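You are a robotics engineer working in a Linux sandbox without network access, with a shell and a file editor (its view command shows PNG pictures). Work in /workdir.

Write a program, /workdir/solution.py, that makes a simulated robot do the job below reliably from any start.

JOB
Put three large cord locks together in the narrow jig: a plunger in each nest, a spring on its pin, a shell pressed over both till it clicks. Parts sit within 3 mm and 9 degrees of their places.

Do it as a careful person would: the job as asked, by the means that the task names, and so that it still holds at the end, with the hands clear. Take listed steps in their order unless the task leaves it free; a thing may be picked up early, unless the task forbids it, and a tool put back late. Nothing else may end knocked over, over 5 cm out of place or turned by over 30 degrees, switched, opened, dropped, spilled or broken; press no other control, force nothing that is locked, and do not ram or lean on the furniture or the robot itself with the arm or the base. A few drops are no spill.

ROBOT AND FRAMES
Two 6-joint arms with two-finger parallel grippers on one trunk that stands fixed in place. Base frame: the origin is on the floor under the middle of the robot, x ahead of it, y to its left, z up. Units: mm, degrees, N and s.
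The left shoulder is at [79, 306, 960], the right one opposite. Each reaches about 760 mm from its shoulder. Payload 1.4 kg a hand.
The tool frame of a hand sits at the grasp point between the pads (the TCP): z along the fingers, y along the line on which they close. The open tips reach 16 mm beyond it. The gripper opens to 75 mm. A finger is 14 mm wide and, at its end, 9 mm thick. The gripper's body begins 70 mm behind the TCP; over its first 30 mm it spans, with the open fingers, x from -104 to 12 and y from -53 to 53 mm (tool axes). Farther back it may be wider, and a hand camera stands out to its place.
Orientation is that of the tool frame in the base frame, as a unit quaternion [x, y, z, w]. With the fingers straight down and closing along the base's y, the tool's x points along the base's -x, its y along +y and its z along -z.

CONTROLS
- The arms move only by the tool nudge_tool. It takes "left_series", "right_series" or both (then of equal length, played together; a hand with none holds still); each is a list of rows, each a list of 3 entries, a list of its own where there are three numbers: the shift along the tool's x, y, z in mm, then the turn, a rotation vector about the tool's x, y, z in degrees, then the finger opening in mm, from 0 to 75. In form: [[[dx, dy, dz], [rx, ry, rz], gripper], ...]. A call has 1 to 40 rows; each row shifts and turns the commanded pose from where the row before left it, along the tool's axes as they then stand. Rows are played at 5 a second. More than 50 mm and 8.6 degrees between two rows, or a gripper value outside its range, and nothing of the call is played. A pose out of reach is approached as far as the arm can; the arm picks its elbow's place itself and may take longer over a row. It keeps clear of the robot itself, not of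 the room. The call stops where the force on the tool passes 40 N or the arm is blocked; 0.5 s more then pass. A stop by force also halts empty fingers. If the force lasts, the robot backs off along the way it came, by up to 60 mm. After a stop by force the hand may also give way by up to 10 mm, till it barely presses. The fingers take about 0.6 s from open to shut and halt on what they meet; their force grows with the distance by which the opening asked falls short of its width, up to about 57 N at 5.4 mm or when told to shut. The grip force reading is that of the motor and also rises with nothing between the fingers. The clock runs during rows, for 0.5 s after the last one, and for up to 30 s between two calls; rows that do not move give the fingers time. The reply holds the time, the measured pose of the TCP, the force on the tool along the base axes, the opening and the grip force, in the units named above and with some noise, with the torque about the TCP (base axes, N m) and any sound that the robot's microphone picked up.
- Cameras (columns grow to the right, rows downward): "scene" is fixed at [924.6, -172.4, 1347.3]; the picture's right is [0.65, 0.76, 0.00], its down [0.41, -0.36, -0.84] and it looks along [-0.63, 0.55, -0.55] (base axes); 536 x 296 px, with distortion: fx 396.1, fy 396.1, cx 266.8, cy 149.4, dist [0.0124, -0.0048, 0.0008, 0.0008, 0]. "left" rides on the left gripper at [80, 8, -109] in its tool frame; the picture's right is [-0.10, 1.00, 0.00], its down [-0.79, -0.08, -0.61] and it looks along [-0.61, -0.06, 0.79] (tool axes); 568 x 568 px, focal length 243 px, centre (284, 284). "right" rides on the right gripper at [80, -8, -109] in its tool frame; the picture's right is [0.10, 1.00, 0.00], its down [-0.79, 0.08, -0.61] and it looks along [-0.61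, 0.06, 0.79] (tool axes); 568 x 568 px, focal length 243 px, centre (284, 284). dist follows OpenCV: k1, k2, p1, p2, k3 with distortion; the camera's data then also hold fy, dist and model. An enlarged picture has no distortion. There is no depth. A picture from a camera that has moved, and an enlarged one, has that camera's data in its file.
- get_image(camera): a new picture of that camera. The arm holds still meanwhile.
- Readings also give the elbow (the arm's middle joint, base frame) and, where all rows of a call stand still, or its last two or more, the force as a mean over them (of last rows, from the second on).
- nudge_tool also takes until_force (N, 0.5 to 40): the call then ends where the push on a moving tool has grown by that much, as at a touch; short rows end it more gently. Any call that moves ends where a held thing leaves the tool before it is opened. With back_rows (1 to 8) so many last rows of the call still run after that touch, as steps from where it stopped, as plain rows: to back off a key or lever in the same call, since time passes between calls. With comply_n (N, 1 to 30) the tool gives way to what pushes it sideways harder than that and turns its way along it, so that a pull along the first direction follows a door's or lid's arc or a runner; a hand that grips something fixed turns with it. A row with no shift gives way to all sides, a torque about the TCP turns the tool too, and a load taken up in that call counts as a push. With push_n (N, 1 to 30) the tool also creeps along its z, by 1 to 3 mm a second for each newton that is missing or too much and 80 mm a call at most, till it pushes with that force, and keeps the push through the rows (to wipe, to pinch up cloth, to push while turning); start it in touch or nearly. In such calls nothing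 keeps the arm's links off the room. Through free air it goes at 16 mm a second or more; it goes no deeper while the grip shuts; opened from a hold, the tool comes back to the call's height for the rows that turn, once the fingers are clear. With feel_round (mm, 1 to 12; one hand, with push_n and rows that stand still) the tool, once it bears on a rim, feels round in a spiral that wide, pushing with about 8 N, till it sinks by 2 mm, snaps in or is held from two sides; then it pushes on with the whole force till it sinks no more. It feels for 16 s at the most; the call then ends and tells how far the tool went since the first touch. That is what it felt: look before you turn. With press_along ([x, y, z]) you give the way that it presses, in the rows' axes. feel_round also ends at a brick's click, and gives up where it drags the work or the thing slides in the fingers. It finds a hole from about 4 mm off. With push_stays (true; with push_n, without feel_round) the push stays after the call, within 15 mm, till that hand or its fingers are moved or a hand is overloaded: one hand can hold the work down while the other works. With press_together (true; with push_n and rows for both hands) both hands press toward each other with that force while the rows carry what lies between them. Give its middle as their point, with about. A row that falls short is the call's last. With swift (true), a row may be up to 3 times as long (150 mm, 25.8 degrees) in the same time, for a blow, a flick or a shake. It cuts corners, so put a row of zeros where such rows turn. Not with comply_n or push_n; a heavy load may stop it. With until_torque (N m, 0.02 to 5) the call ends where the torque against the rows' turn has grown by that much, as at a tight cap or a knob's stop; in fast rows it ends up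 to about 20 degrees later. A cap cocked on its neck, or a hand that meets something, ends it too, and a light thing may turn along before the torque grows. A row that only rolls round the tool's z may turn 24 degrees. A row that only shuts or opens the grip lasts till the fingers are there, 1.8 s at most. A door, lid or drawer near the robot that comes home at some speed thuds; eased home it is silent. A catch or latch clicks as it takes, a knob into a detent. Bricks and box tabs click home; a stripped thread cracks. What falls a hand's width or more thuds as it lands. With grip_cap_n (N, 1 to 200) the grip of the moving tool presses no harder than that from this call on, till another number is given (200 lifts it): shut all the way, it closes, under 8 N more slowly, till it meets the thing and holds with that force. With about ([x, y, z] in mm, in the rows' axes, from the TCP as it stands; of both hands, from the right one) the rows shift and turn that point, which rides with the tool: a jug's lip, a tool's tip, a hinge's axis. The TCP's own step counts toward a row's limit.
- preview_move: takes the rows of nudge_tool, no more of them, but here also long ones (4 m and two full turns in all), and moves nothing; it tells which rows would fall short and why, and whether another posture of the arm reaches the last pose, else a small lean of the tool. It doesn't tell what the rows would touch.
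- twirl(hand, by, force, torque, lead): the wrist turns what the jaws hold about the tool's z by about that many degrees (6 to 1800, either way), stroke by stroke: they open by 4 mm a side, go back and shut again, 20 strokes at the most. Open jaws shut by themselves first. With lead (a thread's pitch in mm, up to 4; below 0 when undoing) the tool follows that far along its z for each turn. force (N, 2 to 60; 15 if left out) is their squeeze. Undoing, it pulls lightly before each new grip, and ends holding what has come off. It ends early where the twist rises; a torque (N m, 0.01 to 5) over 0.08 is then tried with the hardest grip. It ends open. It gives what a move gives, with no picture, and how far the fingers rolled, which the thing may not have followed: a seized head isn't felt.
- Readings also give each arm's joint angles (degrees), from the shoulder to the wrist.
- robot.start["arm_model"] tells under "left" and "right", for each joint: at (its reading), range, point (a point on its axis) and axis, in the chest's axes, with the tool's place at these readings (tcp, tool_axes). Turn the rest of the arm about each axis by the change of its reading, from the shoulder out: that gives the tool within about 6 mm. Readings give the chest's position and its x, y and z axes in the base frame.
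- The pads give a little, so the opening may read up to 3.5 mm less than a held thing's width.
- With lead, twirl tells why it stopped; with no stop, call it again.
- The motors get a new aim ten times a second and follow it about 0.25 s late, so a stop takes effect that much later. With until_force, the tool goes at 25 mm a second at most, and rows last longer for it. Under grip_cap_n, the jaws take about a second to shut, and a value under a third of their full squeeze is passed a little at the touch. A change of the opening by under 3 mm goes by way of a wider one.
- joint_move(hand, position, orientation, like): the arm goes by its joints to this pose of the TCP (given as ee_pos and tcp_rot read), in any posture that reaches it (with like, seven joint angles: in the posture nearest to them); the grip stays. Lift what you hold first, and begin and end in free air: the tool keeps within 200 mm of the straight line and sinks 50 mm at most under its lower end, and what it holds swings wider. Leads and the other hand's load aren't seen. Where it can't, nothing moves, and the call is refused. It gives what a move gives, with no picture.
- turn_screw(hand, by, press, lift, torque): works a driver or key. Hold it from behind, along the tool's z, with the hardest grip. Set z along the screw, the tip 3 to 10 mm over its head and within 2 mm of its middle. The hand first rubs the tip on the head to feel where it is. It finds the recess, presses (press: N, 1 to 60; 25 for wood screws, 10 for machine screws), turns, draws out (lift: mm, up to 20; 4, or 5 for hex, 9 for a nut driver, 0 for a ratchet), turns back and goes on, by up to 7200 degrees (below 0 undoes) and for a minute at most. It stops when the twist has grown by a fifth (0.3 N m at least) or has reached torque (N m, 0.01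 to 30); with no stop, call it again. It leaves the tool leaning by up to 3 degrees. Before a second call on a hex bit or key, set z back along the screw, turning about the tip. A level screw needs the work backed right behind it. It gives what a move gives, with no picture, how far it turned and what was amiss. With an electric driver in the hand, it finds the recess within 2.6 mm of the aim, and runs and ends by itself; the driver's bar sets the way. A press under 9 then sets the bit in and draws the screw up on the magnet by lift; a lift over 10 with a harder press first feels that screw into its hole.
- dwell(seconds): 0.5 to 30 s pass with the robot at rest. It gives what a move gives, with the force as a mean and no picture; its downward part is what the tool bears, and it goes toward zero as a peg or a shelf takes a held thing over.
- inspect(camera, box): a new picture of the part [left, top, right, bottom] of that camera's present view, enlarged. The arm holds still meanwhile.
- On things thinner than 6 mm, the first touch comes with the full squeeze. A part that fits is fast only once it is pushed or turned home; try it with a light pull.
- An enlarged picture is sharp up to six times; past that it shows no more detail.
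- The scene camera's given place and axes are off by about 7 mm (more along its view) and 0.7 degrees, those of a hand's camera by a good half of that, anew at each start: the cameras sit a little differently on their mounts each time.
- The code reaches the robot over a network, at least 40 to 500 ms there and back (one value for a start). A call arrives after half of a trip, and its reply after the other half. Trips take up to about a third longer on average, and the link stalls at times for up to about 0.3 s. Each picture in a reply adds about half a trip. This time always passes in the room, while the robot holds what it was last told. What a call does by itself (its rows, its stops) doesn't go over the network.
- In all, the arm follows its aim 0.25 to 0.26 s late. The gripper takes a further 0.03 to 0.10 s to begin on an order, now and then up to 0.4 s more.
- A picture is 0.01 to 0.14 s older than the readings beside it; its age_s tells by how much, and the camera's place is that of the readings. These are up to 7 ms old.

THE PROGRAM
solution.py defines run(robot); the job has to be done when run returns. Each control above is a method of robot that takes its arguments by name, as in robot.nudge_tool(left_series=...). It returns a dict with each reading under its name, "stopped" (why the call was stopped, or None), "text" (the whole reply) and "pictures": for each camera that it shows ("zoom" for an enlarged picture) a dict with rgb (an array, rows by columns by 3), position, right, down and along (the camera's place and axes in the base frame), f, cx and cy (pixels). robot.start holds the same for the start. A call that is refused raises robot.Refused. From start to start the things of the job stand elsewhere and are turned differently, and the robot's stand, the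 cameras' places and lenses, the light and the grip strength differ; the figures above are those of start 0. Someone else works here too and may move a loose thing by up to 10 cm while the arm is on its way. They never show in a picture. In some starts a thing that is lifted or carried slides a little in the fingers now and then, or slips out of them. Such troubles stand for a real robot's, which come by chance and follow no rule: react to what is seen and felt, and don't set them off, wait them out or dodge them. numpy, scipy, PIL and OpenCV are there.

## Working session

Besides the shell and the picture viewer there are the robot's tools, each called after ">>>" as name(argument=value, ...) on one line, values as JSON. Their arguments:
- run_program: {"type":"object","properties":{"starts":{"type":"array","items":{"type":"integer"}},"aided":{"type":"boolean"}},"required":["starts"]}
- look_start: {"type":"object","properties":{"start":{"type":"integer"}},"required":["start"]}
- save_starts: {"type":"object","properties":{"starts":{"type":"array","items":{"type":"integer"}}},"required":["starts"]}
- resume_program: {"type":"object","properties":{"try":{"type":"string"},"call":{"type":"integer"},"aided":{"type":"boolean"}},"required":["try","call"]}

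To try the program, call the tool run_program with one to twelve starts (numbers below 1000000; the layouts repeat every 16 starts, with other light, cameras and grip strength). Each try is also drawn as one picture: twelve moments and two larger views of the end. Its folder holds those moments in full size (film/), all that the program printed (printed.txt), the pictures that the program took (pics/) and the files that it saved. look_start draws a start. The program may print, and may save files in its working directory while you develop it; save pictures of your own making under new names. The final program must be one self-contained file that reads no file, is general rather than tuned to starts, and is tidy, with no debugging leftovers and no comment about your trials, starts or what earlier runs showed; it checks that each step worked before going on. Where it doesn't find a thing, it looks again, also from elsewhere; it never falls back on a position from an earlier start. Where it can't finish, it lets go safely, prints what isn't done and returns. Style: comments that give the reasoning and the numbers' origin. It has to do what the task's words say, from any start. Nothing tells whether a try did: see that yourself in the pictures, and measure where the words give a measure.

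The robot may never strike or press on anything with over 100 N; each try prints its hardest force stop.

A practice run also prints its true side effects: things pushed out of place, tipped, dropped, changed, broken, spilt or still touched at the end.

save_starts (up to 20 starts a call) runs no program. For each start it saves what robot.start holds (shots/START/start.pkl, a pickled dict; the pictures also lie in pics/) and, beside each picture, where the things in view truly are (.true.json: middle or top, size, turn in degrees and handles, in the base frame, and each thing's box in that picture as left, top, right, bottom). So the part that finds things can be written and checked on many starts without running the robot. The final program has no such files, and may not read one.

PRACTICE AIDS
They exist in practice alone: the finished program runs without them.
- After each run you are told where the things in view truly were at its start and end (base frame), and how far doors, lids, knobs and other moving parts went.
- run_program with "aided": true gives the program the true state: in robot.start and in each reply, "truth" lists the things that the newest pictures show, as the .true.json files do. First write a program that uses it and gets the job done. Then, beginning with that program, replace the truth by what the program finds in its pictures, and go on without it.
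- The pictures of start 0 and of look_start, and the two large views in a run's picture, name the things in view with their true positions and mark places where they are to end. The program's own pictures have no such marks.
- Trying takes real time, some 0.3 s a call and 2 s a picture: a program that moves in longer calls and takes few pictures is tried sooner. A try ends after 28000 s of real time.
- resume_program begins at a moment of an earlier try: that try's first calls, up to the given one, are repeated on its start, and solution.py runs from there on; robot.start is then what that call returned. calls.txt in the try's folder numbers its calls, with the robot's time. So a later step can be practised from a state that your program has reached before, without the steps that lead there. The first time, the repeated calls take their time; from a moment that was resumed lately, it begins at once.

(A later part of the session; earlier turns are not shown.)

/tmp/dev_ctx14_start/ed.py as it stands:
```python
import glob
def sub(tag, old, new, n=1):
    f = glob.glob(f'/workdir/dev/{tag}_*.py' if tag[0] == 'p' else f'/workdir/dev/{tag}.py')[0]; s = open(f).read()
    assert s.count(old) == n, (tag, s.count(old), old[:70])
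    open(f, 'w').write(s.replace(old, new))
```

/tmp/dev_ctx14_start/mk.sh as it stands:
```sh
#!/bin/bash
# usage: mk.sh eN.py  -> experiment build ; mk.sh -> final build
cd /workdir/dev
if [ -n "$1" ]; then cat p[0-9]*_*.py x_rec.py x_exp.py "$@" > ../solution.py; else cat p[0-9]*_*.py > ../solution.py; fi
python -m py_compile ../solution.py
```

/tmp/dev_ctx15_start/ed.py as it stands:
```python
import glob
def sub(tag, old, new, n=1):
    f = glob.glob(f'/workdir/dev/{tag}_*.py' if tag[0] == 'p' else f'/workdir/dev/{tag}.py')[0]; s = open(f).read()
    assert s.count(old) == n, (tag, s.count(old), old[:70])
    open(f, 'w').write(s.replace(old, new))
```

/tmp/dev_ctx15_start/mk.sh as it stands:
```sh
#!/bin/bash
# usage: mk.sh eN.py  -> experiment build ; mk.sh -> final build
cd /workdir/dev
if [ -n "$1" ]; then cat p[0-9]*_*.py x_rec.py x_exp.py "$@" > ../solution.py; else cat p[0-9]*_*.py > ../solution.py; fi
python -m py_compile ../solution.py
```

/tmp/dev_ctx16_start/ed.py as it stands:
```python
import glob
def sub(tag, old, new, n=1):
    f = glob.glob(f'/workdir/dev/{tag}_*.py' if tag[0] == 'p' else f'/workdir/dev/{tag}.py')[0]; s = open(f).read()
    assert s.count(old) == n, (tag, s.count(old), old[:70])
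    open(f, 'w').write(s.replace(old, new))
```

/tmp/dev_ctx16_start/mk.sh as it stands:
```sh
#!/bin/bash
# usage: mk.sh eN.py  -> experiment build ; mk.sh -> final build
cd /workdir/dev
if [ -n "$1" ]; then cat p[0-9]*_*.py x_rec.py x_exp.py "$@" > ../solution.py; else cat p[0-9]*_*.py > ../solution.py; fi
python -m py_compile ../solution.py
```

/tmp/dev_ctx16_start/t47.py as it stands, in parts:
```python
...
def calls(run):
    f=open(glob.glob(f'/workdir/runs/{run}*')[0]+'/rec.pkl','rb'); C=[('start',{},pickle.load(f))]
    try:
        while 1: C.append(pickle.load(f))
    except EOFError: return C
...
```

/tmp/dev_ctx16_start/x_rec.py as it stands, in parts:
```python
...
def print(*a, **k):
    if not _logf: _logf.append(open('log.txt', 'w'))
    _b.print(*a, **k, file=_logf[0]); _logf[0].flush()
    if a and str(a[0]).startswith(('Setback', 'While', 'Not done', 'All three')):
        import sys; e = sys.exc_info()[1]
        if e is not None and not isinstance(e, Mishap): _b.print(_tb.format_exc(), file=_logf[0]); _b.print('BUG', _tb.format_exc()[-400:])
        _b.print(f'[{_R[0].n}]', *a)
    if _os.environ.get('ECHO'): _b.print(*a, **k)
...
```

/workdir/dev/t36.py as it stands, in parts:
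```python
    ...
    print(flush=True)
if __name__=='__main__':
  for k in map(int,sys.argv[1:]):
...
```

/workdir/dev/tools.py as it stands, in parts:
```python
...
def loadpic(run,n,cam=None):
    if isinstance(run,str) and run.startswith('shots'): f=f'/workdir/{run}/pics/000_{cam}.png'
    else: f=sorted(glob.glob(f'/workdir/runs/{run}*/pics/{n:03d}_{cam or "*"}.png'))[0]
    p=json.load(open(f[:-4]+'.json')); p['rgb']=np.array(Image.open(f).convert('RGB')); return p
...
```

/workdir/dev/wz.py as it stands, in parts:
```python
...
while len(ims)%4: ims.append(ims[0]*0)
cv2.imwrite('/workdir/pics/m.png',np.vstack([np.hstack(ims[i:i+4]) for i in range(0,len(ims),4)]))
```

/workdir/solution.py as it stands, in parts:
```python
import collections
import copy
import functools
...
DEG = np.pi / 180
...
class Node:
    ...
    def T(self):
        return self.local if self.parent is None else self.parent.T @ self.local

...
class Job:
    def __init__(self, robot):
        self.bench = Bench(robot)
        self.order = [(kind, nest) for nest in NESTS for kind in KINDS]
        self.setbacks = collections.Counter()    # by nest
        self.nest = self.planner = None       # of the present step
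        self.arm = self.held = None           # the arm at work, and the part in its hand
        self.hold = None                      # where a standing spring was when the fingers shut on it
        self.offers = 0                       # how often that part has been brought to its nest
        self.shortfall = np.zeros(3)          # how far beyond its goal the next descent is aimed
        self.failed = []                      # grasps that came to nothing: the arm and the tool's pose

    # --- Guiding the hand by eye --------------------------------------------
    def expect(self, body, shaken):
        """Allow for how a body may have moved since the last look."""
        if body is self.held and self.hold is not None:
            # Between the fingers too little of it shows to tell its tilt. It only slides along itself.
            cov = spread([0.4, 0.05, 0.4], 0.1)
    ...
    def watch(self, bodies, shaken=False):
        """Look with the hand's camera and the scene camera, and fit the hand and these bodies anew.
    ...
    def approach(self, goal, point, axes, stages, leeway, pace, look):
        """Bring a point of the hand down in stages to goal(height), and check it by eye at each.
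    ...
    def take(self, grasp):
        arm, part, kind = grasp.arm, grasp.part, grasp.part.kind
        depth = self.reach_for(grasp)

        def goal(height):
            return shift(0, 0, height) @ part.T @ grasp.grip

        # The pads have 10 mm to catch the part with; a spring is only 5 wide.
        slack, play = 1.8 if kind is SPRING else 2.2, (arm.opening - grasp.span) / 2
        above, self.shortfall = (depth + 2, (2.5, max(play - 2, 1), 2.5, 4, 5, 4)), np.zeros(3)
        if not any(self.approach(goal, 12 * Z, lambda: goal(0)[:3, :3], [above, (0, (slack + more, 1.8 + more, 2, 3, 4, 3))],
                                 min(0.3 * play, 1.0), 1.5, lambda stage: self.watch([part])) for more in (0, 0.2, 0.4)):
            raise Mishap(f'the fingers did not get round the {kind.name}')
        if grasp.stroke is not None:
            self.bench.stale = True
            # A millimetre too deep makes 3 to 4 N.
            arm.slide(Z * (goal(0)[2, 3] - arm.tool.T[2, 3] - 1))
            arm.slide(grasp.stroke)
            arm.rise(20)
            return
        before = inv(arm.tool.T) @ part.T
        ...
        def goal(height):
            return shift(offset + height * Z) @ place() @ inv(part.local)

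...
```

```bash
cd /workdir/dev; for n in 1136 1270 2430; do sed -n "${n}p" ../solution.py; done; grep -h "^\s*#\|  # " p3_models.py p5_kin.py p6_arm.py p7_space.py | cut -c1-150 | head -120
```

```text
        """The pose from which the hand comes down by a height to `tool`. `point`, in the tool's frame, goes straight."""
        (79, -129, 22), (85, -113, 10), (92, -118, 10), (96, -126, 10), (72, -111, 14), (55, -112, 15), (30, -115, 15))])
                costs += 1 + 5 * (other is arm) * ((tools[:, :3, :3] * T[:3, :3]).sum((1, 2)) > 1 + 2 * np.cos(20 * DEG))
# ----------------------------------------------------------------------------
# The things. All sizes were measured from enlarged pictures.
# A part's frame: origin in its middle, x along its length, z up as it sits in the jig.
# The jig's and the board's: origin on the table, x along the length.
# ----------------------------------------------------------------------------
    # The foot of the bar lies in its own soft shadow, which would pull the fit outward.
# The board's holders as boxes: for shells, springs and plungers.
    # The mouth follows the rounded underside.
# A finger's cross-sections in the tool frame, y counted from the pad's face.
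    # Grey on the grey jig, a fit that is one edge off still has two thirds of its points on edges.
        # The patch's border is only good to 0.6 mm: both sides must keep pulling.
# The jig is screwed to the bench, so the bench's own things are given in the jig's frame:
# the mat, the part of it that belongs to this job, the sideboard and the next work place.
# The robot's cross bar and mast, in the base frame.
# At the end of its reach the hand must lean by about 55 degrees, and holds a part by its near corner.
# ----------------------------------------------------------------------------
# Arm kinematics.
# ----------------------------------------------------------------------------
JOINTS = [0, 1, 3, 4, 5, 6]                   # the third of the seven readings is no joint
        # Undo the readings to get the axes at zero.
        # The wrist's centre, and the arm's plane at zero with (out, up) as its coordinates.
        # At zero the roll axis lies along the pitch axis: the fifth angle is the one between them.
# ----------------------------------------------------------------------------
# Cameras and arms.
# ----------------------------------------------------------------------------
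# Half of each joint's backlash, which the readings do not show, and how far its motor lags behind
# its aim through friction. Both are from small moves to and fro in front of the jig.
# The base and the last two joints move the tool out of the arm's plane.
# The base joint comes slowly to its angle from so far, so that its backlash ends up on a known side.
# A hand that pitches by so much for each mm that it comes down keeps shoulder, elbow and wrist all
# turning one way. Otherwise one of them sticks, and the tool strays by up to 3 mm.
# N mm per radian that a joint's motor gives for lagging behind its aim, from presses on the jig.
# With the elbow straighter than this, a millimetre more of reach takes over a degree.
# The sticky joints creep on for so many more rows than a call waits by itself.
# A load of so many N is a touch: the force reading's noise is under 1 N.
        # Neighbours overlap by two pixels, as the whole picture is slightly distorted.
            # Each picture has its own exposure: match it to the earlier ones where they overlap.
            # The first fixes are wide pictures of the jig and stay; of the rest the oldest go.
        self.travel, self.way = 0.0, np.ones(6)          # each joint's last sense of turning
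        self.idle = np.zeros(6, bool)                    # joints whose aims rest amid their slack
        self.cross_checked = False                       # the last fit had the fingers from both cameras
        # The upward force read after a descent in free air, and what the hand now bears beyond it.
        # The joint angles round which the present command holds the arm, and their variance (mm2).
        # Under a load the arm bends unread, by about 2 mm for 15 N. Nothing is learned from that.
        # That leaves the camera's distance from the fingers open by 2 mm, till the scene camera has helped.
        # On top of it, each picture of the jig is off by about 0.6 mm that way.
                # After a stop the command is the reading.
            # The arm stops at random within 0.5 mm of where the command holds it: average that out.
        # This is for fine work: nothing checks the way for obstacles.
            # The last two joints are too sticky for small turns.
# ----------------------------------------------------------------------------
# Keeping clear of things.
# ----------------------------------------------------------------------------
# What a finger touches is stouter than it looks: felt on a table's edge, it widens in steps from a rounded end.
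# Rows: the tool's z at a step, then the least and greatest x behind it and the outer face's distance from the pad.
            # Far from the tips there is more room to spare, so the balls may lie farther apart.
    # The camera's underside was felt on the table, at leans from 55 to 72 degrees.
# Out of the way of the other arm and of the scene camera: drawn in, raised and turned outward.
            # Corners are cut by a few mm on the move, so the arm rests for a row at each.
    # Beside something tall the hand may have little room from the outset: the way must not make that worse.
```

```bash
cd /workdir/dev; cat > /tmp/edit1.py <<'EOF'
from ed import sub
sub('p1', '''import collections
''', '''"""Put three large cord locks together in the narrow jig.

The arms' readings are some millimetres and degrees off, so every pose is taken from the pictures:
edge models of the jig, the board, the fingers and the parts are fitted to the scene camera's and
the working hand's views together. For each nest a plunger, a spring and a shell are fetched (and set
down for a better hold where needed), lowered in stages that are checked by eye, and the shell is
pressed till it clicks. A nest counts as done only when a look shows its parts at their heights.
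"""
import collections
''')
sub('p6', '''"""The pose from which the hand comes down by a height to `tool`. `point`, in the tool's frame, goes straight."""''',
 '''"""The pose from which the hand comes down by a height to `tool`, with a point of the hand going straight."""''')
sub('p7', '''(55, -112, 15), (30, -115, 15))])''', '''(55, -112, 15),
        (30, -115, 15))])''')
sub('p92', '''                costs += 1 + 5 * (other is arm) * ((tools[:, :3, :3] * T[:3, :3]).sum((1, 2)) > 1 + 2 * np.cos(20 * DEG))
''', '''                alike = (tools[:, :3, :3] * T[:3, :3]).sum((1, 2)) > 1 + 2 * np.cos(20 * DEG)
                costs += 1 + 5 * (other is arm) * alike
''')
sub('p92', '''        above, self.shortfall = (depth + 2, (2.5, max(play - 2, 1), 2.5, 4, 5, 4)), np.zeros(3)
        if not any(self.approach(goal, 12 * Z, lambda: goal(0)[:3, :3], [above, (0, (slack + more, 1.8 + more, 2, 3, 4, 3))],
                                 min(0.3 * play, 1.0), 1.5, lambda stage: self.watch([part])) for more in (0, 0.2, 0.4)):
            raise''', '''        self.shortfall = np.zeros(3)
        for more in (0, 0.2, 0.4):
            stages = [(depth + 2, (2.5, max(play - 2, 1), 2.5, 4, 5, 4)), (0, (slack + more, 1.8 + more, 2, 3, 4, 3))]
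            if self.approach(goal, 12 * Z, lambda: goal(0)[:3, :3], stages, min(0.3 * play, 1.0), 1.5,
                             lambda stage: self.watch([part])):
                break
        else:
            raise''')
EOF
PYTHONPATH=. python /tmp/edit1.py; ./mk.sh; cd ..; awk 'length>120 {print FILENAME": "FNR": "length}' solution.py; OMP_NUM_THREADS=1 python -c "
import solution
print(solution.Job, solution.run)"; sed -n '/    def take(self/,/        if grasp.stroke/p' solution.py; cp solution.py /tmp/final_a.py; md5sum solution.py
```

```text
<class 'solution.Job'> <function run at 0x7fb94790a520>
    def take(self, grasp):
        arm, part, kind = grasp.arm, grasp.part, grasp.part.kind
        depth = self.reach_for(grasp)

        def goal(height):
            return shift(0, 0, height) @ part.T @ grasp.grip

        # The pads have 10 mm to catch the part with; a spring is only 5 wide.
        slack, play = 1.8 if kind is SPRING else 2.2, (arm.opening - grasp.span) / 2
        self.shortfall = np.zeros(3)
        for more in (0, 0.2, 0.4):
            stages = [(depth + 2, (2.5, max(play - 2, 1), 2.5, 4, 5, 4)), (0, (slack + more, 1.8 + more, 2, 3, 4, 3))]
            if self.approach(goal, 12 * Z, lambda: goal(0)[:3, :3], stages, min(0.3 * play, 1.0), 1.5,
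                             lambda stage: self.watch([part])):
                break
        else:
            raise Mishap(f'the fingers did not get round the {kind.name}')
        if grasp.stroke is not None:
ea7d238b37934c8b4a046e5edc68f275  solution.py
```

>>> run_program(starts=[102,103,104,105])

```text
start 102: the program ran to its end; ended at 1099 s after 544 calls; force stops 0; side effects: none; picture: runs/041_start102/film.png
truly, at the start (base frame, mm): large lock plunger middle [645.0, -197.0, 752.0], turned 176.0 degrees; large lock plunger middle [421.0, -99.0, 761.0], turned 19.0 degrees; large lock plunger middle [429.0, 101.0, 752.0], turned -120.0 degrees; large lock shell middle [511.0, -143.0, 763.0], turned -151.0 degrees; large lock shell middle [488.0, 16.0, 746.0], turned -45.0 degrees; large lock shell middle [546.0, -28.0, 754.0], turned 73.0 degrees; leaflet middle [377.0, 483.0, 873.0], turned -45.0 degrees; lock parts board middle [488.0, -95.0, 756.0], turned -45.0 degrees; buckle socket half middle [176.0, 217.0, 746.0], turned -37.0 degrees; buckle prong half middle [176.0, 85.0, 746.0], turned -53.0 degrees; buckle socket half middle [241.0, 152.0, 746.0], turned -43.0 degrees
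truly, at the end (base frame, mm): large lock shell middle [633.0, -46.0, 779.0], turned -45.0 degrees; large lock shell middle [537.0, 51.0, 779.0], turned 135.0 degrees; large lock shell middle [585.0, 2.0, 779.0], turned 136.0 degrees; leaflet middle [377.0, 483.0, 873.0], turned -45.0 degrees; buckle socket half middle [176.0, 217.0, 746.0], turned -37.0 degrees
truly, parts that move: first sideboard drawer slides from 0 (shut) to 300 (open) mm: 0 at the start, 0 to 0 on the way, 0 at the end; first sideboard door turns from 0 (shut) to 88 (open) degrees: 0 at the start, 0 to 0 on the way, 0 at the end
Setback: the plunger does not lie where it was seen
All three cord locks are put together.

start 103: the program ran to its end; ended at 1665 s after 636 calls; force stops 0; side effects: none; picture: runs/041_start103/film.png
truly, at the start (base frame, mm): large lock plunger middle [533.0, -211.0, 752.0], turned -62.0 degrees; large lock plunger middle [405.0, 162.0, 752.0], turned 71.0 degrees; large lock plunger middle [335.0, -146.0, 743.0], turned 84.0 degrees; large lock spring middle [469.0, -268.0, 748.0], turned -171.0 degrees; large lock shell middle [413.0, 107.0, 754.0], turned 132.0 degrees; large lock shell middle [518.0, -104.0, 754.0], turned 0.0 degrees; large lock shell middle [342.0, -210.0, 754.0], turned -133.0 degrees; lock parts board middle [428.0, -62.0, 756.0], turned -90.0 degrees; buckle prong half middle [334.0, 285.0, 746.0], turned -98.0 degrees; buckle socket half middle [428.0, 287.0, 746.0], turned -88.0 degrees; buckle prong half middle [334.0, 377.0, 746.0], turned -96.0 degrees; buckle socket half middle [428.0, 379.0, 746.0], turned -82.0 degrees; leaflet middle [751.0, -56.0, 873.0], turned -93.0 degrees
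truly, at the end (base frame, mm): large lock spring middle [565.0, -130.0, 781.0], turned 0.0 degrees; large lock plunger middle [565.0, 5.0, 770.0], turned -90.0 degrees; large lock spring middle [565.0, -62.0, 781.0], turned 63.0 degrees; large lock spring middle [565.0, 6.0, 781.0], turned -46.0 degrees; large lock shell middle [565.0, -130.0, 779.0], turned 90.0 degrees; large lock shell middle [565.0, -62.0, 779.0], turned 90.0 degrees; large lock shell middle [565.0, 5.0, 779.0], turned -90.0 degrees; buckle prong half middle [334.0, 471.0, 746.0], turned -90.0 degrees; buckle prong half middle [334.0, 377.0, 746.0], turned -96.0 degrees; buckle socket half middle [428.0, 471.0, 746.0], turned -85.0 degrees; buckle prong half middle [334.0, 285.0, 746.0], turned -98.0 degrees; buckle socket half middle [428.0, 563.0, 746.0], turned -81.0 degrees; buckle socket half middle [428.0, 379.0, 746.0], turned -82.0 degrees; buckle socket half middle [428.0, 287.0, 746.0], turned -88.0 degrees; first sideboard drawer middle [622.0, -535.0, 914.0], slid to 0.0 (shut 0.0, open 300.0)
truly, parts that move: first sideboard drawer slides from 0 (shut) to 300 (open) mm: 0 at the start, 0 to 0 on the way, 0 at the end; first sideboard door turns from 0 (shut) to 88 (open) degrees: 0 at the start, 0 to 0 on the way, 0 at the end
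Setback: the plunger is not where it should be
Setback: the plunger is not where it should be
Setback: the plunger is not where it should be
Setback: the plunger is not where it should be
Setback: no clear way was found for the right arm
Setback: no clear way was found for the right arm
Setback: the hand did not get to its place
All three cord locks are put together.

start 104: the program ran to its end; ended at 939 s after 541 calls; force stops 0; side effects: none; picture: runs/041_start104/film.png
truly, at the start (base frame, mm): large lock plunger middle [542.0, 24.0, 761.0], turned -58.0 degrees; large lock plunger middle [621.0, -148.0, 752.0], turned -105.0 degrees; large lock plunger middle [395.0, 184.0, 752.0], turned 48.0 degrees; large lock spring middle [402.0, 4.0, 757.0], turned 141.0 degrees; large lock shell middle [354.0, 122.0, 754.0], turned 153.0 degrees; large lock shell middle [618.0, -66.0, 754.0], turned -66.0 degrees; large lock shell middle [409.0, -73.0, 754.0], turned 113.0 degrees; buckle socket half middle [206.0, 258.0, 746.0], turned -43.0 degrees; buckle prong half middle [140.0, 191.0, 746.0], turned -53.0 degrees; buckle socket half middle [141.0, 324.0, 746.0], turned -37.0 degrees; lock parts board middle [473.0, 12.0, 756.0], turned -49.0 degrees; leaflet middle [679.0, 263.0, 873.0], turned -31.0 degrees
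truly, at the end (base frame, mm): large lock spring middle [550.0, 108.0, 781.0], turned -7.0 degrees; large lock plunger middle [550.0, 108.0, 770.0], turned -45.0 degrees; large lock shell middle [550.0, 108.0, 779.0], turned 136.0 degrees; large lock shell middle [598.0, 60.0, 779.0], turned -45.0 degrees; large lock shell middle [502.0, 156.0, 779.0], turned 136.0 degrees; leaflet middle [342.0, 590.0, 873.0], turned -45.0 degrees; buckle socket half middle [141.0, 324.0, 746.0], turned -37.0 degrees; buckle socket half middle [206.0, 258.0, 746.0], turned -43.0 degrees; buckle prong half middle [140.0, 191.0, 746.0], turned -53.0 degrees
truly, parts that move: first sideboard drawer slides from 0 (shut) to 300 (open) mm: 0 at the start, 0 to 0 on the way, 0 at the end; first sideboard door turns from 0 (shut) to 88 (open) degrees: 0 at the start, 0 to 0 on the way, 0 at the end
All three cord locks are put together.

start 105: the program ran to its end; ended at 1060 s after 572 calls; force stops 0; side effects: none; picture: runs/041_start105/film.png
truly, at the start (base frame, mm): large lock plunger middle [479.0, -27.0, 752.0], turned 116.0 degrees; large lock plunger middle [358.0, 292.0, 752.0], turned -168.0 degrees; large lock plunger middle [473.0, 2.0, 743.0], turned 164.0 degrees; large lock spring middle [450.0, 235.0, 748.0], turned 102.0 degrees; large lock shell middle [569.0, -76.0, 754.0], turned -126.0 degrees; large lock shell middle [652.0, 26.0, 746.0], turned 11.0 degrees; large lock shell middle [555.0, 182.0, 754.0], turned 175.0 degrees; buckle socket half middle [276.0, 329.0, 746.0], turned -43.0 degrees; buckle prong half middle [211.0, 261.0, 746.0], turned -53.0 degrees; buckle socket half middle [211.0, 394.0, 746.0], turned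 -37.0 degrees; lock parts board middle [523.0, 82.0, 756.0], turned -45.0 degrees; buckle socket half middle [146.0, 459.0, 746.0], turned -40.0 degrees
truly, at the end (base frame, mm): large lock spring middle [668.0, 131.0, 781.0], turned -82.0 degrees; large lock plunger middle [668.0, 131.0, 770.0], turned -45.0 degrees; large lock shell middle [572.0, 227.0, 779.0], turned -44.0 degrees; large lock shell middle [668.0, 131.0, 779.0], turned 135.0 degrees; large lock shell middle [620.0, 179.0, 779.0], turned 135.0 degrees; buckle socket half middle [146.0, 459.0, 746.0], turned -40.0 degrees; buckle socket half middle [211.0, 394.0, 746.0], turned -37.0 degrees; buckle socket half middle [276.0, 329.0, 746.0], turned -43.0 degrees; leaflet middle [413.0, 660.0, 873.0], turned -45.0 degrees; buckle prong half middle [146.0, 326.0, 746.0], turned -51.0 degrees; buckle prong half middle [211.0, 261.0, 746.0], turned -53.0 degrees
truly, parts that move: first sideboard drawer slides from 0 (shut) to 300 (open) mm: 0 at the start, 0 to 0 on the way, 0 at the end
Setback: the plunger is not where it should be
All three cord locks are put together.
```

View /workdir/runs/041_start103/film.png

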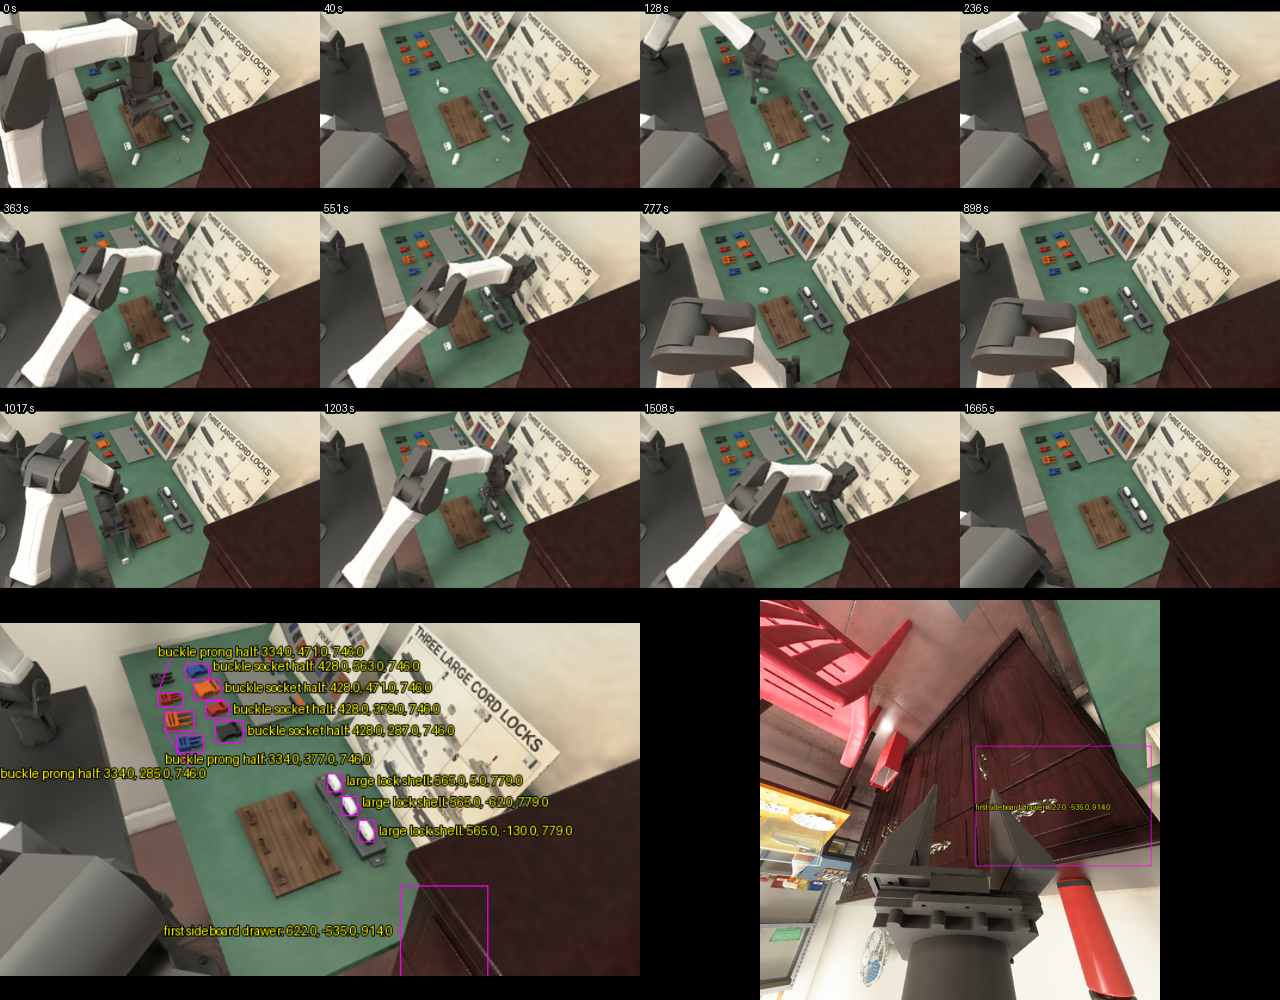

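```bash
cd /workdir/runs/041_start103; cat printed.txt; ls pics | sed -n 1,12p; ls pics | wc -l; cat pics/$(ls pics | grep json | sed -n 40p); echo; sed -n 25,60p calls.txt | tr '\n' ';'
```

```text
Setback: the plunger is not where it should be
Setback: the plunger is not where it should be
Setback: the plunger is not where it should be
Setback: the plunger is not where it should be
Setback: no clear way was found for the right arm
Setback: no clear way was found for the right arm
Setback: the hand did not get to its place
All three cord locks are put together.
000_left.json
000_left.png
000_right.json
000_right.png
000_scene.json
000_scene.png
002_zoom.json
002_zoom.png
006_zoom.json
006_zoom.png
009_scene.json
009_scene.png
812
{"position": [254.1, -578.5, 1483.4], "right": [0.9043, -0.4269, 0.0], "down": [-0.3191, -0.6759, -0.6643], "along": [0.2836, 0.6007, -0.7475], "f": 2374.0, "cx": 701.1, "cy": 337.9, "age_s": 0.045}
25 38.3 s inspect;26 39.0 s inspect;27 39.7 s inspect;28 67.3 s nudge_tool;29 67.8 s get_image;30 75.4 s nudge_tool;31 75.9 s get_image;32 76.8 s get_image;33 77.5 s inspect;34 78.3 s inspect;35 79.0 s inspect;36 83.8 s nudge_tool;37 86.7 s nudge_tool;38 87.1 s inspect;39 87.9 s inspect;40 93.0 s nudge_tool;41 93.5 s inspect;42 94.3 s inspect;43 97.2 s nudge_tool;44 100.3 s nudge_tool;45 100.8 s inspect;46 101.5 s inspect;47 105.0 s nudge_tool;48 105.5 s inspect;49 106.3 s inspect;50 109.7 s nudge_tool;51 110.3 s inspect;52 111.0 s inspect;53 114.6 s nudge_tool;54 115.1 s inspect;55 115.8 s inspect;56 121.0 s nudge_tool;57 121.5 s inspect;58 122.3 s inspect;59 124.8 s nudge_tool;60 127.8 s nudge_tool;
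```

```bash
cd /workdir/dev; cat > vs.py <<'EOF'
# the hand's and scene's zooms at the shell's first stage, for each press
import sys,glob,re,cv2,numpy as np,json
rows=[]
for run in sys.argv[1:]:
    d=glob.glob(f'/workdir/runs/{run}*')[0]
    C=[l.split() for l in open(d+'/calls.txt') if l[0].isdigit()]
    s=''.join('n' if c[3]=='nudge_tool' else 'i' if c[3]=='inspect' else 'g' for c in C)
    ims=[]
    for m in re.finditer('(?<=nii)nii(nii){3}n{5,}',s.replace('g','g')) : pass
    for m in re.finditer('iin{5,}ii',s):
        k=m.start()-9
        if s[k:m.start()]!='iin'*3: continue
        for j in (k,k+1):
            im=cv2.imread(f'{d}/pics/{int(C[j][0]):03d}_zoom.png'); h,w=im.shape[:2]; r=min(h,w)//(3 if j==k else 2)
            im=cv2.resize(im[h//2-r:h//2+r,w//2-r:w//2+r],(260,260),interpolation=cv2.INTER_AREA)
            cv2.putText(im,f'{run[4:]} {C[j][0]}',(3,14),0,0.5,(0,255,255),1); ims.append(im)
    print(run,len(ims)//2)
    ims=(ims+[np.zeros((260,260,3),np.uint8)]*8)[:max(6,len(ims))]
    rows.append(np.hstack(ims))
W=max(r.shape[1] for r in rows)
cv2.imwrite('/workdir/pics/m.png',np.vstack([np.pad(r,((0,0),(0,W-r.shape[1]),(0,0))) for r in rows]))
EOF
python vs.py 040_start100 040_start101 041_start102 041_start104 041_start105
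```

```text
[ WARN:0@0.086] global loadsave.cpp:275 findDecoder imread_('/workdir/runs/040_start100/pics/280_zoom.png'): can't open/read file: check file path/integrity
Traceback (most recent call last):
  File "/workdir/dev/vs.py", line 14, in <module>
    im=cv2.imread(f'{d}/pics/{int(C[j][0]):03d}_zoom.png'); h,w=im.shape[:2]; r=min(h,w)//(3 if j==k else 2)
                                                                ^^^^^^^^
AttributeError: 'NoneType' object has no attribute 'shape'
```

View /workdir/pics/m.png

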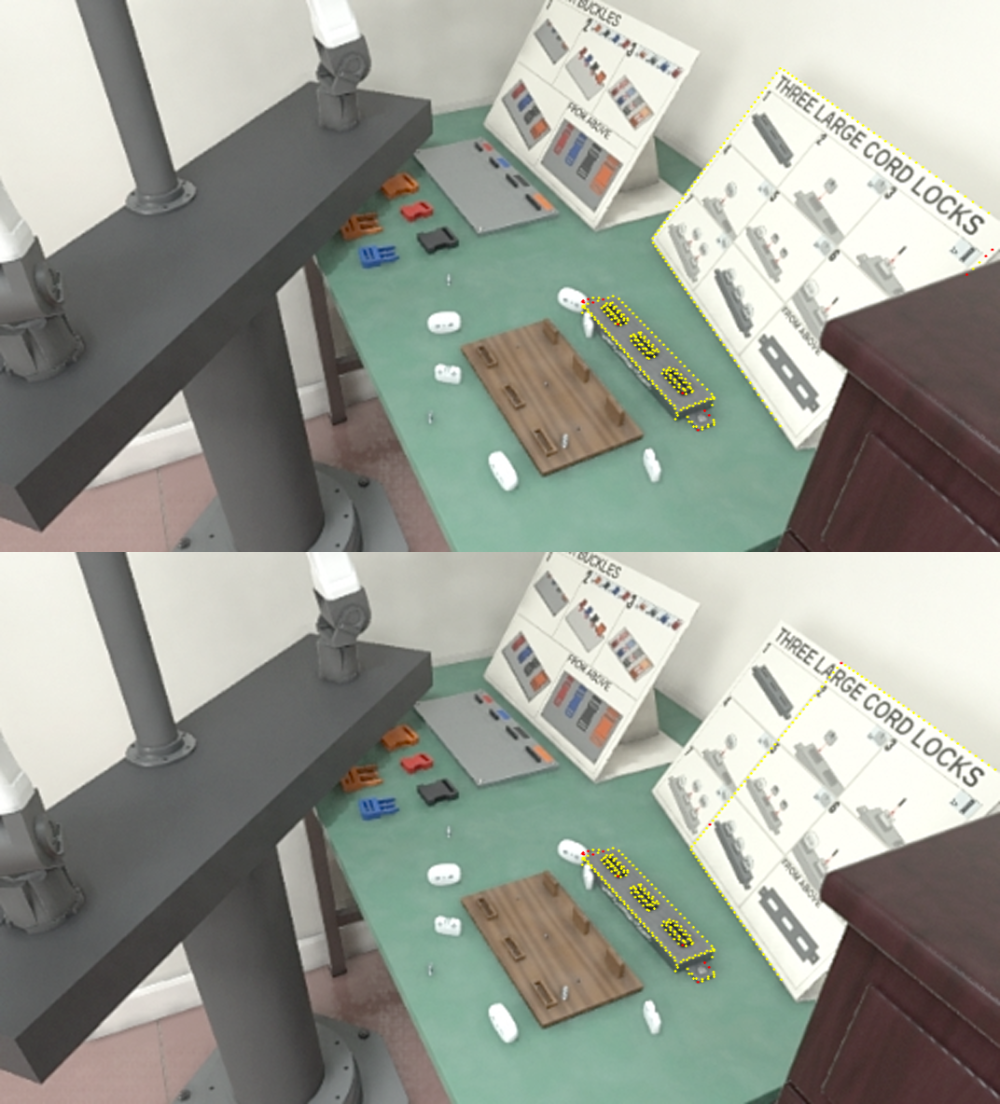

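```bash
cd /workdir/runs; for d in 040_start100 041_start102 041_start103 041_start104 041_start105; do echo $d; grep -c "inspect\|get_image" $d/calls.txt; ls $d/pics/*.png | wc -l;  ls $d/pics/*.png | sed 's/.*\///; s/_.*//' | sort -n | tail -3 | tr '\n' ' '; tail -2 $d/calls.txt; done; ls 040_start100/pics | grep png | sed -n 150,215p | tr '\n' ' '; sed -n 270,300p 040_start100/calls.txt | tr '\n' ';'
```

```text
040_start100
272
275
475 476 477 433 910.1 s inspect
434 926.4 s nudge_tool
041_start102
355
358
578 579 580 543 1079.7 s inspect
544 1098.4 s nudge_tool
041_start103
403
406
680 681 682 635 1648.0 s inspect
636 1664.8 s nudge_tool
041_start104
341
344
585 586 587 540 928.3 s inspect
541 939.1 s nudge_tool
041_start105
362
365
610 611 612 571 1039.6 s inspect
572 1060.1 s nudge_tool
270_zoom.png 271_zoom.png 273_zoom.png 274_zoom.png 277_zoom.png 278_zoom.png 280_left.png 281_scene.png 282_zoom.png 283_zoom.png 284_zoom.png 286_zoom.png 287_zoom.png 289_zoom.png 290_zoom.png 293_zoom.png 294_zoom.png 297_left.png 298_zoom.png 299_zoom.png 301_zoom.png 302_zoom.png 304_zoom.png 305_zoom.png 309_zoom.png 310_zoom.png 314_zoom.png 315_zoom.png 317_zoom.png 318_zoom.png 320_zoom.png 321_zoom.png 323_zoom.png 324_zoom.png 326_zoom.png 328_zoom.png 334_zoom.png 335_zoom.png 338_left.png 339_scene.png 340_zoom.png 341_zoom.png 342_zoom.png 344_left.png 346_zoom.png 347_zoom.png 350_zoom.png 351_zoom.png 353_zoom.png 354_zoom.png 358_zoom.png 359_zoom.png 361_left.png 362_zoom.png 363_zoom.png 365_zoom.png 366_zoom.png 368_zoom.png 369_zoom.png 372_zoom.png 373_zoom.png 377_right.png 378_scene.png 379_zoom.png 380_zoom.png 381_zoom.png 270 561.3 s nudge_tool;271 564.2 s nudge_tool;272 567.0 s nudge_tool;273 567.3 s inspect;274 567.8 s inspect;275 573.2 s nudge_tool;276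 576.1 s nudge_tool;277 576.3 s inspect;278 576.8 s inspect;279 581.7 s nudge_tool;280 582.0 s inspect;281 582.5 s inspect;282 590.0 s nudge_tool;283 590.3 s inspect;284 590.7 s inspect;285 596.6 s nudge_tool;286 597.0 s inspect;287 597.4 s inspect;288 603.4 s nudge_tool;289 603.7 s inspect;290 604.1 s inspect;291 607.2 s nudge_tool;292 609.3 s nudge_tool;293 611.3 s nudge_tool;294 613.2 s nudge_tool;295 616.2 s nudge_tool;296 616.5 s inspect;297 616.9 s inspect;298 645.6 s nudge_tool;299 646.0 s get_image;300 646.6 s get_image;
```

```bash
cd /workdir/dev; cat > vs.py <<'EOF'
# the hand's and scene's zooms at the shell's first stage, for each press
import sys,glob,re,cv2,numpy as np,json
def load(run):
    d=glob.glob(f'/workdir/runs/{run}*')[0]
    C=[l.split() for l in open(d+'/calls.txt') if l[0].isdigit()]
    P=sorted(glob.glob(d+'/pics/*.png'),key=lambda f:int(f.split('/')[-1].split('_')[0]))[3:]
    idx=[k for k,c in enumerate(C) if c[3]!='nudge_tool']
    return C,dict(zip(idx,P)),''.join('n' if c[3]=='nudge_tool' else 'i' if c[3]=='inspect' else 'g' for c in C)
if __name__=='__main__':
  rows=[]
  for run in sys.argv[1:]:
    C,P,s=load(run); ims=[]
    for m in re.finditer('iin{5,}ii',s):
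        k=m.start()-9
        if s[k:m.start()]!='iin'*3: continue
        for j in (k,k+1):
            im=cv2.imread(P[j]); h,w=im.shape[:2]; r=min(h,w)//(3 if j==k else 2)
            im=cv2.resize(im[h//2-r:h//2+r,w//2-r:w//2+r],(260,260),interpolation=cv2.INTER_AREA)
            cv2.putText(im,f'{run[4:]} {C[j][0]}',(3,14),0,0.5,(0,255,255),1); ims.append(im)
    print(run,len(ims)//2)
    ims=(ims+[np.zeros((260,260,3),np.uint8)]*8)[:max(6,len(ims))]
    rows.append(np.hstack(ims))
  W=max(r.shape[1] for r in rows)
  cv2.imwrite('/workdir/pics/m.png',np.vstack([np.pad(r,((0,0),(0,W-r.shape[1]),(0,0))) for r in rows]))
EOF
python vs.py 040_start100 040_start101 041_start102 041_start104 041_start105
```

```text
040_start100 3
040_start101 3
041_start102 3
041_start104 3
041_start105 3
```

View /workdir/pics/m.png

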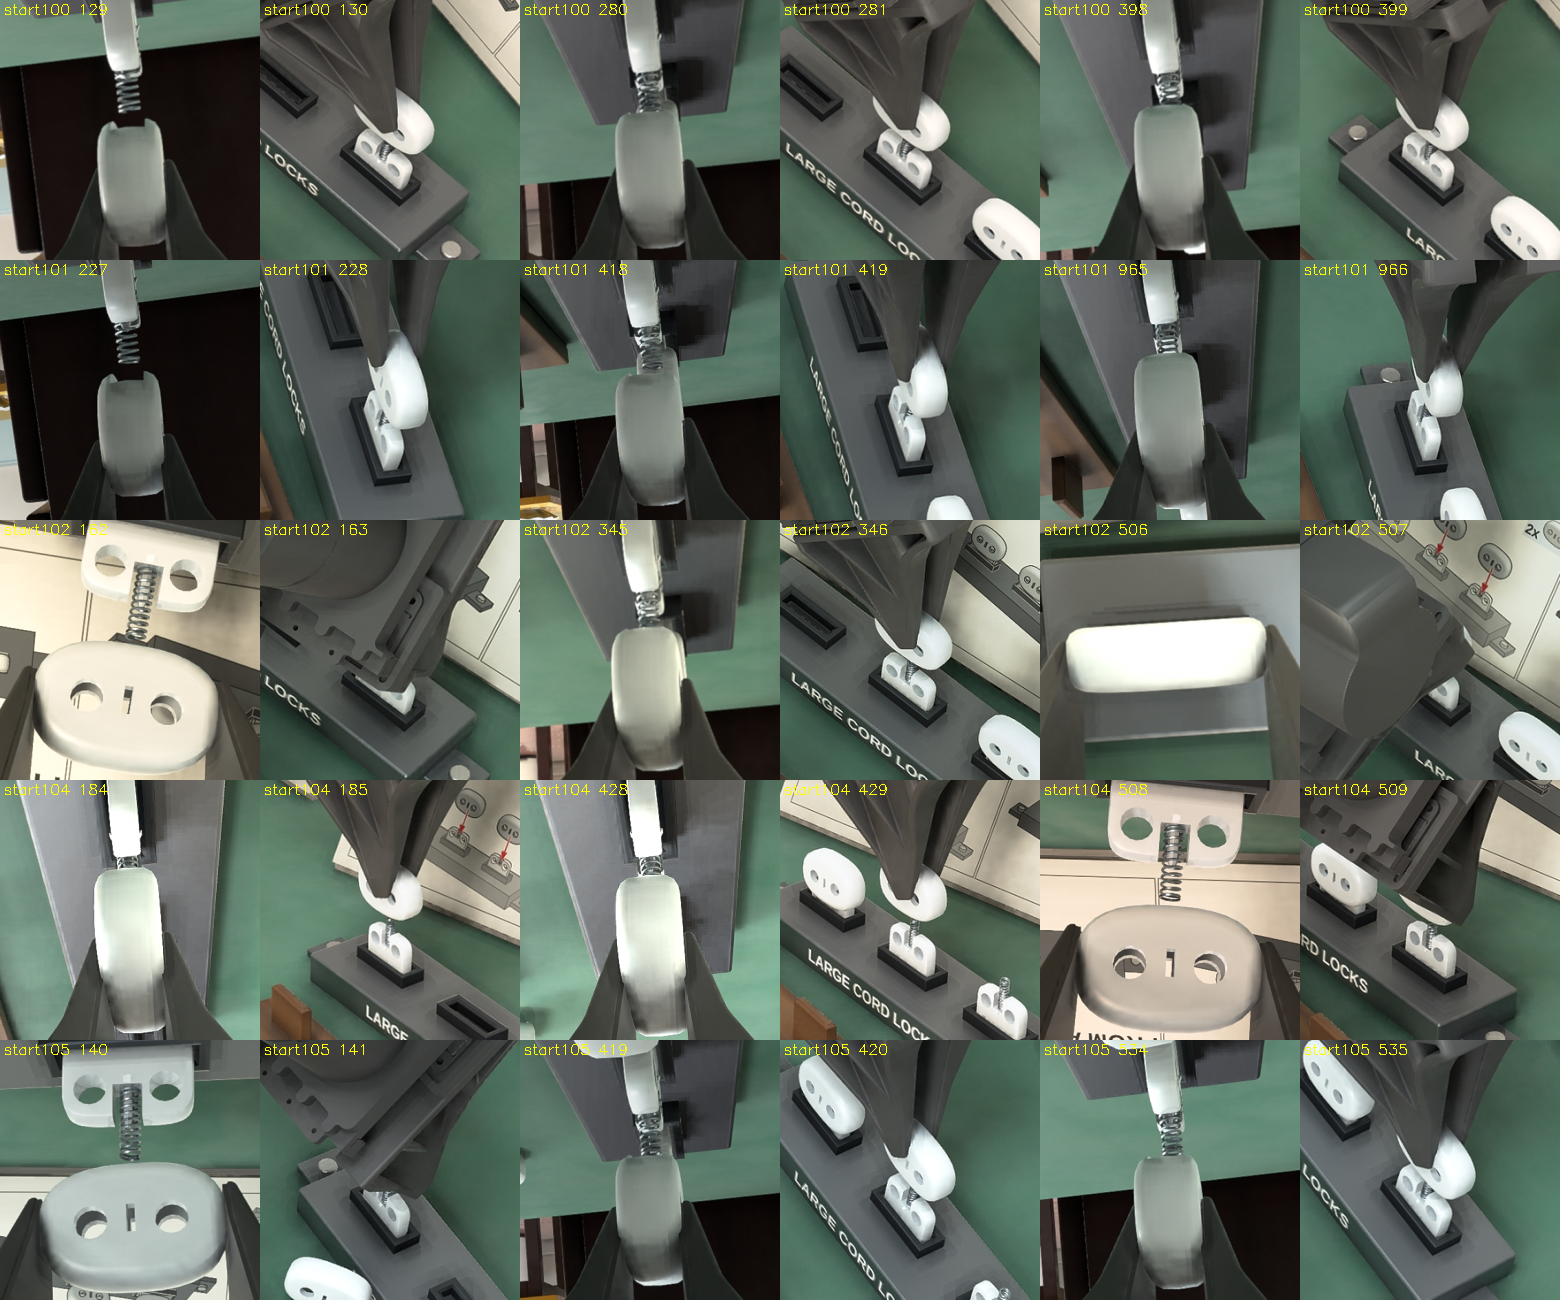

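```bash
cd /workdir/dev; cat > vq.py <<'EOF'
import sys; from vs import *
run=sys.argv[1]; C,P,s=load(run); a,b=int(sys.argv[2]),int(sys.argv[3]); step=int(sys.argv[4]) if len(sys.argv)>4 else 1
ks=[k for k in P if a<=int(C[k][0])<=b]
if step>1: ks=[k for n,k in enumerate(ks) if (n//2)%step==0]
S=190 if len(ks)>35 else 230; cols=8 if len(ks)>35 else 7; ims=[]
for k in ks[:64]:
    im=cv2.imread(P[k]); h,w=im.shape[:2]; r=min(h,w)//2
    im=cv2.resize(im[h//2-r:h//2+r,w//2-r:w//2+r],(S,S),interpolation=cv2.INTER_AREA)
    cv2.putText(im,f'{C[k][0]} {C[k][1]}s',(3,14),0,0.45,(0,255,255),1); ims.append(im)
ims+=[np.zeros((S,S,3),np.uint8)]*(-len(ims)%cols)
cv2.imwrite(sys.argv[5] if len(sys.argv)>5 else '/workdir/pics/m.png',np.vstack([np.hstack(ims[k:k+cols]) for k in range(0,len(ims),cols)]))
print(len(ks))
EOF
python vq.py 041_start102 484 512 1 /workdir/pics/m.png; awk '$2>640 && $2<1260 {printf "%s:%s%s ", $1, int($2), substr($4,1,1)}' /workdir/runs/041_start103/calls.txt
```

```text
19
253:643n 254:644i 255:645i 256:649n 257:649i 258:650i 259:653n 260:656n 261:656i 262:657i 263:665n 264:666g 265:667i 266:668i 267:672n 268:672i 269:673i 270:676n 271:679n 272:681n 273:682g 274:682i 275:683i 276:684i 277:715n 278:716g 279:717g 280:717i 281:718i 282:719i 283:724n 284:724i 285:725i 286:729n 287:729i 288:730i 289:734n 290:735i 291:735i 292:740n 293:740i 294:741i 295:746n 296:775n 297:775g 298:776g 299:777i 300:778i 301:779i 302:784n 303:785i 304:785i 305:789n 306:790i 307:791i 308:795n 309:795i 310:796i 311:801n 312:833n 313:834g 314:835g 315:836i 316:836i 317:837i 318:846n 319:847i 320:847i 321:851n 322:852i 323:852i 324:857n 325:857i 326:858i 327:863n 328:896n 329:897g 330:898g 331:898i 332:899i 333:900i 334:909n 335:910i 336:910i 337:915n 338:915i 339:916i 340:921n 341:960n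 342:962n 343:962g 344:963g 345:964i 346:965i 347:965i 348:974n 349:975i 350:976i 351:980n 352:980i 353:981i 354:984n 355:987n 356:987i 357:988i 358:1000n 359:1002n 360:1002g 361:1003i 362:1004i 363:1007n 364:1008i 365:1009i 366:1011n 367:1013n 368:1016n 369:1017g 370:1017i 371:1018i 372:1019i 373:1055n 374:1055g 375:1057g 376:1057i 377:1058i 378:1059i 379:1064n 380:1064i 381:1065i 382:1071n 383:1072i 384:1073i 385:1075n 386:1078n 387:1079i 388:1080i 389:1089n 390:1090g 391:1091i 392:1091i 393:1095n 394:1098n 395:1099i 396:1100i 397:1106n 398:1106i 399:1107i 400:1110n 401:1113n 402:1113i 403:1114i 404:1121n 405:1123n 406:1126n 407:1127n 408:1138n 409:1140n 410:1141g 411:1142g 412:1143i 413:1143i 414:1144i 415:1151n 416:1151i 417:1152i 418:1158n 419:1159i 420:1159i 421:1163n 422:1166n 423:1166i 424:1167i 425:1173n 426:1174g 427:1175i 428:1176i 429:1182n 430:1182i 431:1183i 432:1188n 433:1189i 434:1190i 435:1195n 436:1198n 437:1201n 438:1202i 439:1202i 440:1208n 441:1211n 442:1211i 443:1212i 444:1218n 445:1219i 446:1219i 447:1223n 448:1226n 449:1226i 450:1227i 451:1236n 452:1237g 453:1238g 454:1239i 455:1240i 456:1240i 457:1247n 458:1248i 459:1248i 460:1253n 461:1254i 462:1255i 
```

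View /workdir/pics/m.png

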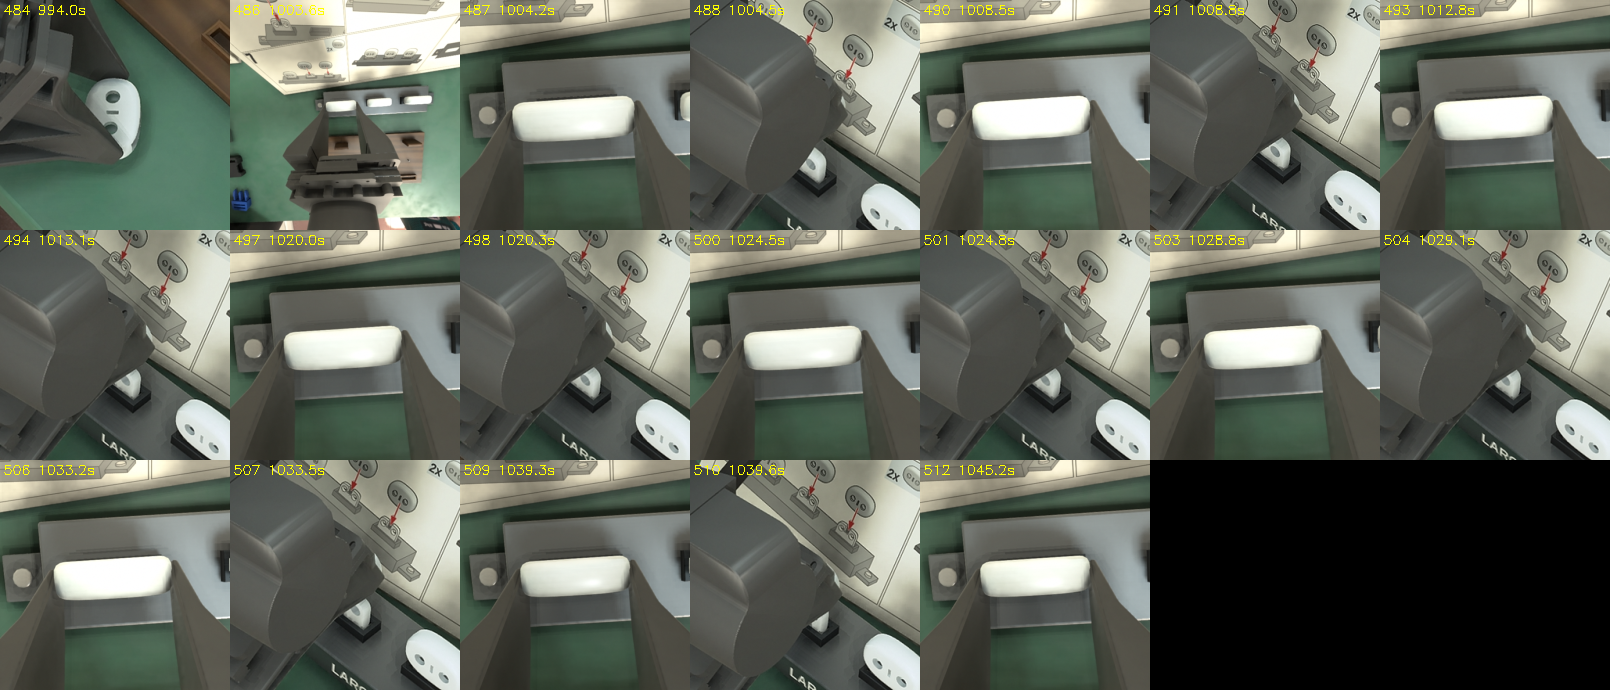

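```bash
cd /workdir/dev; python vq.py 041_start102 405 462 1 /workdir/pics/m.png; python vq.py 041_start103 278 372 1 /workdir/pics/m2.png
```

```text
36
64
```

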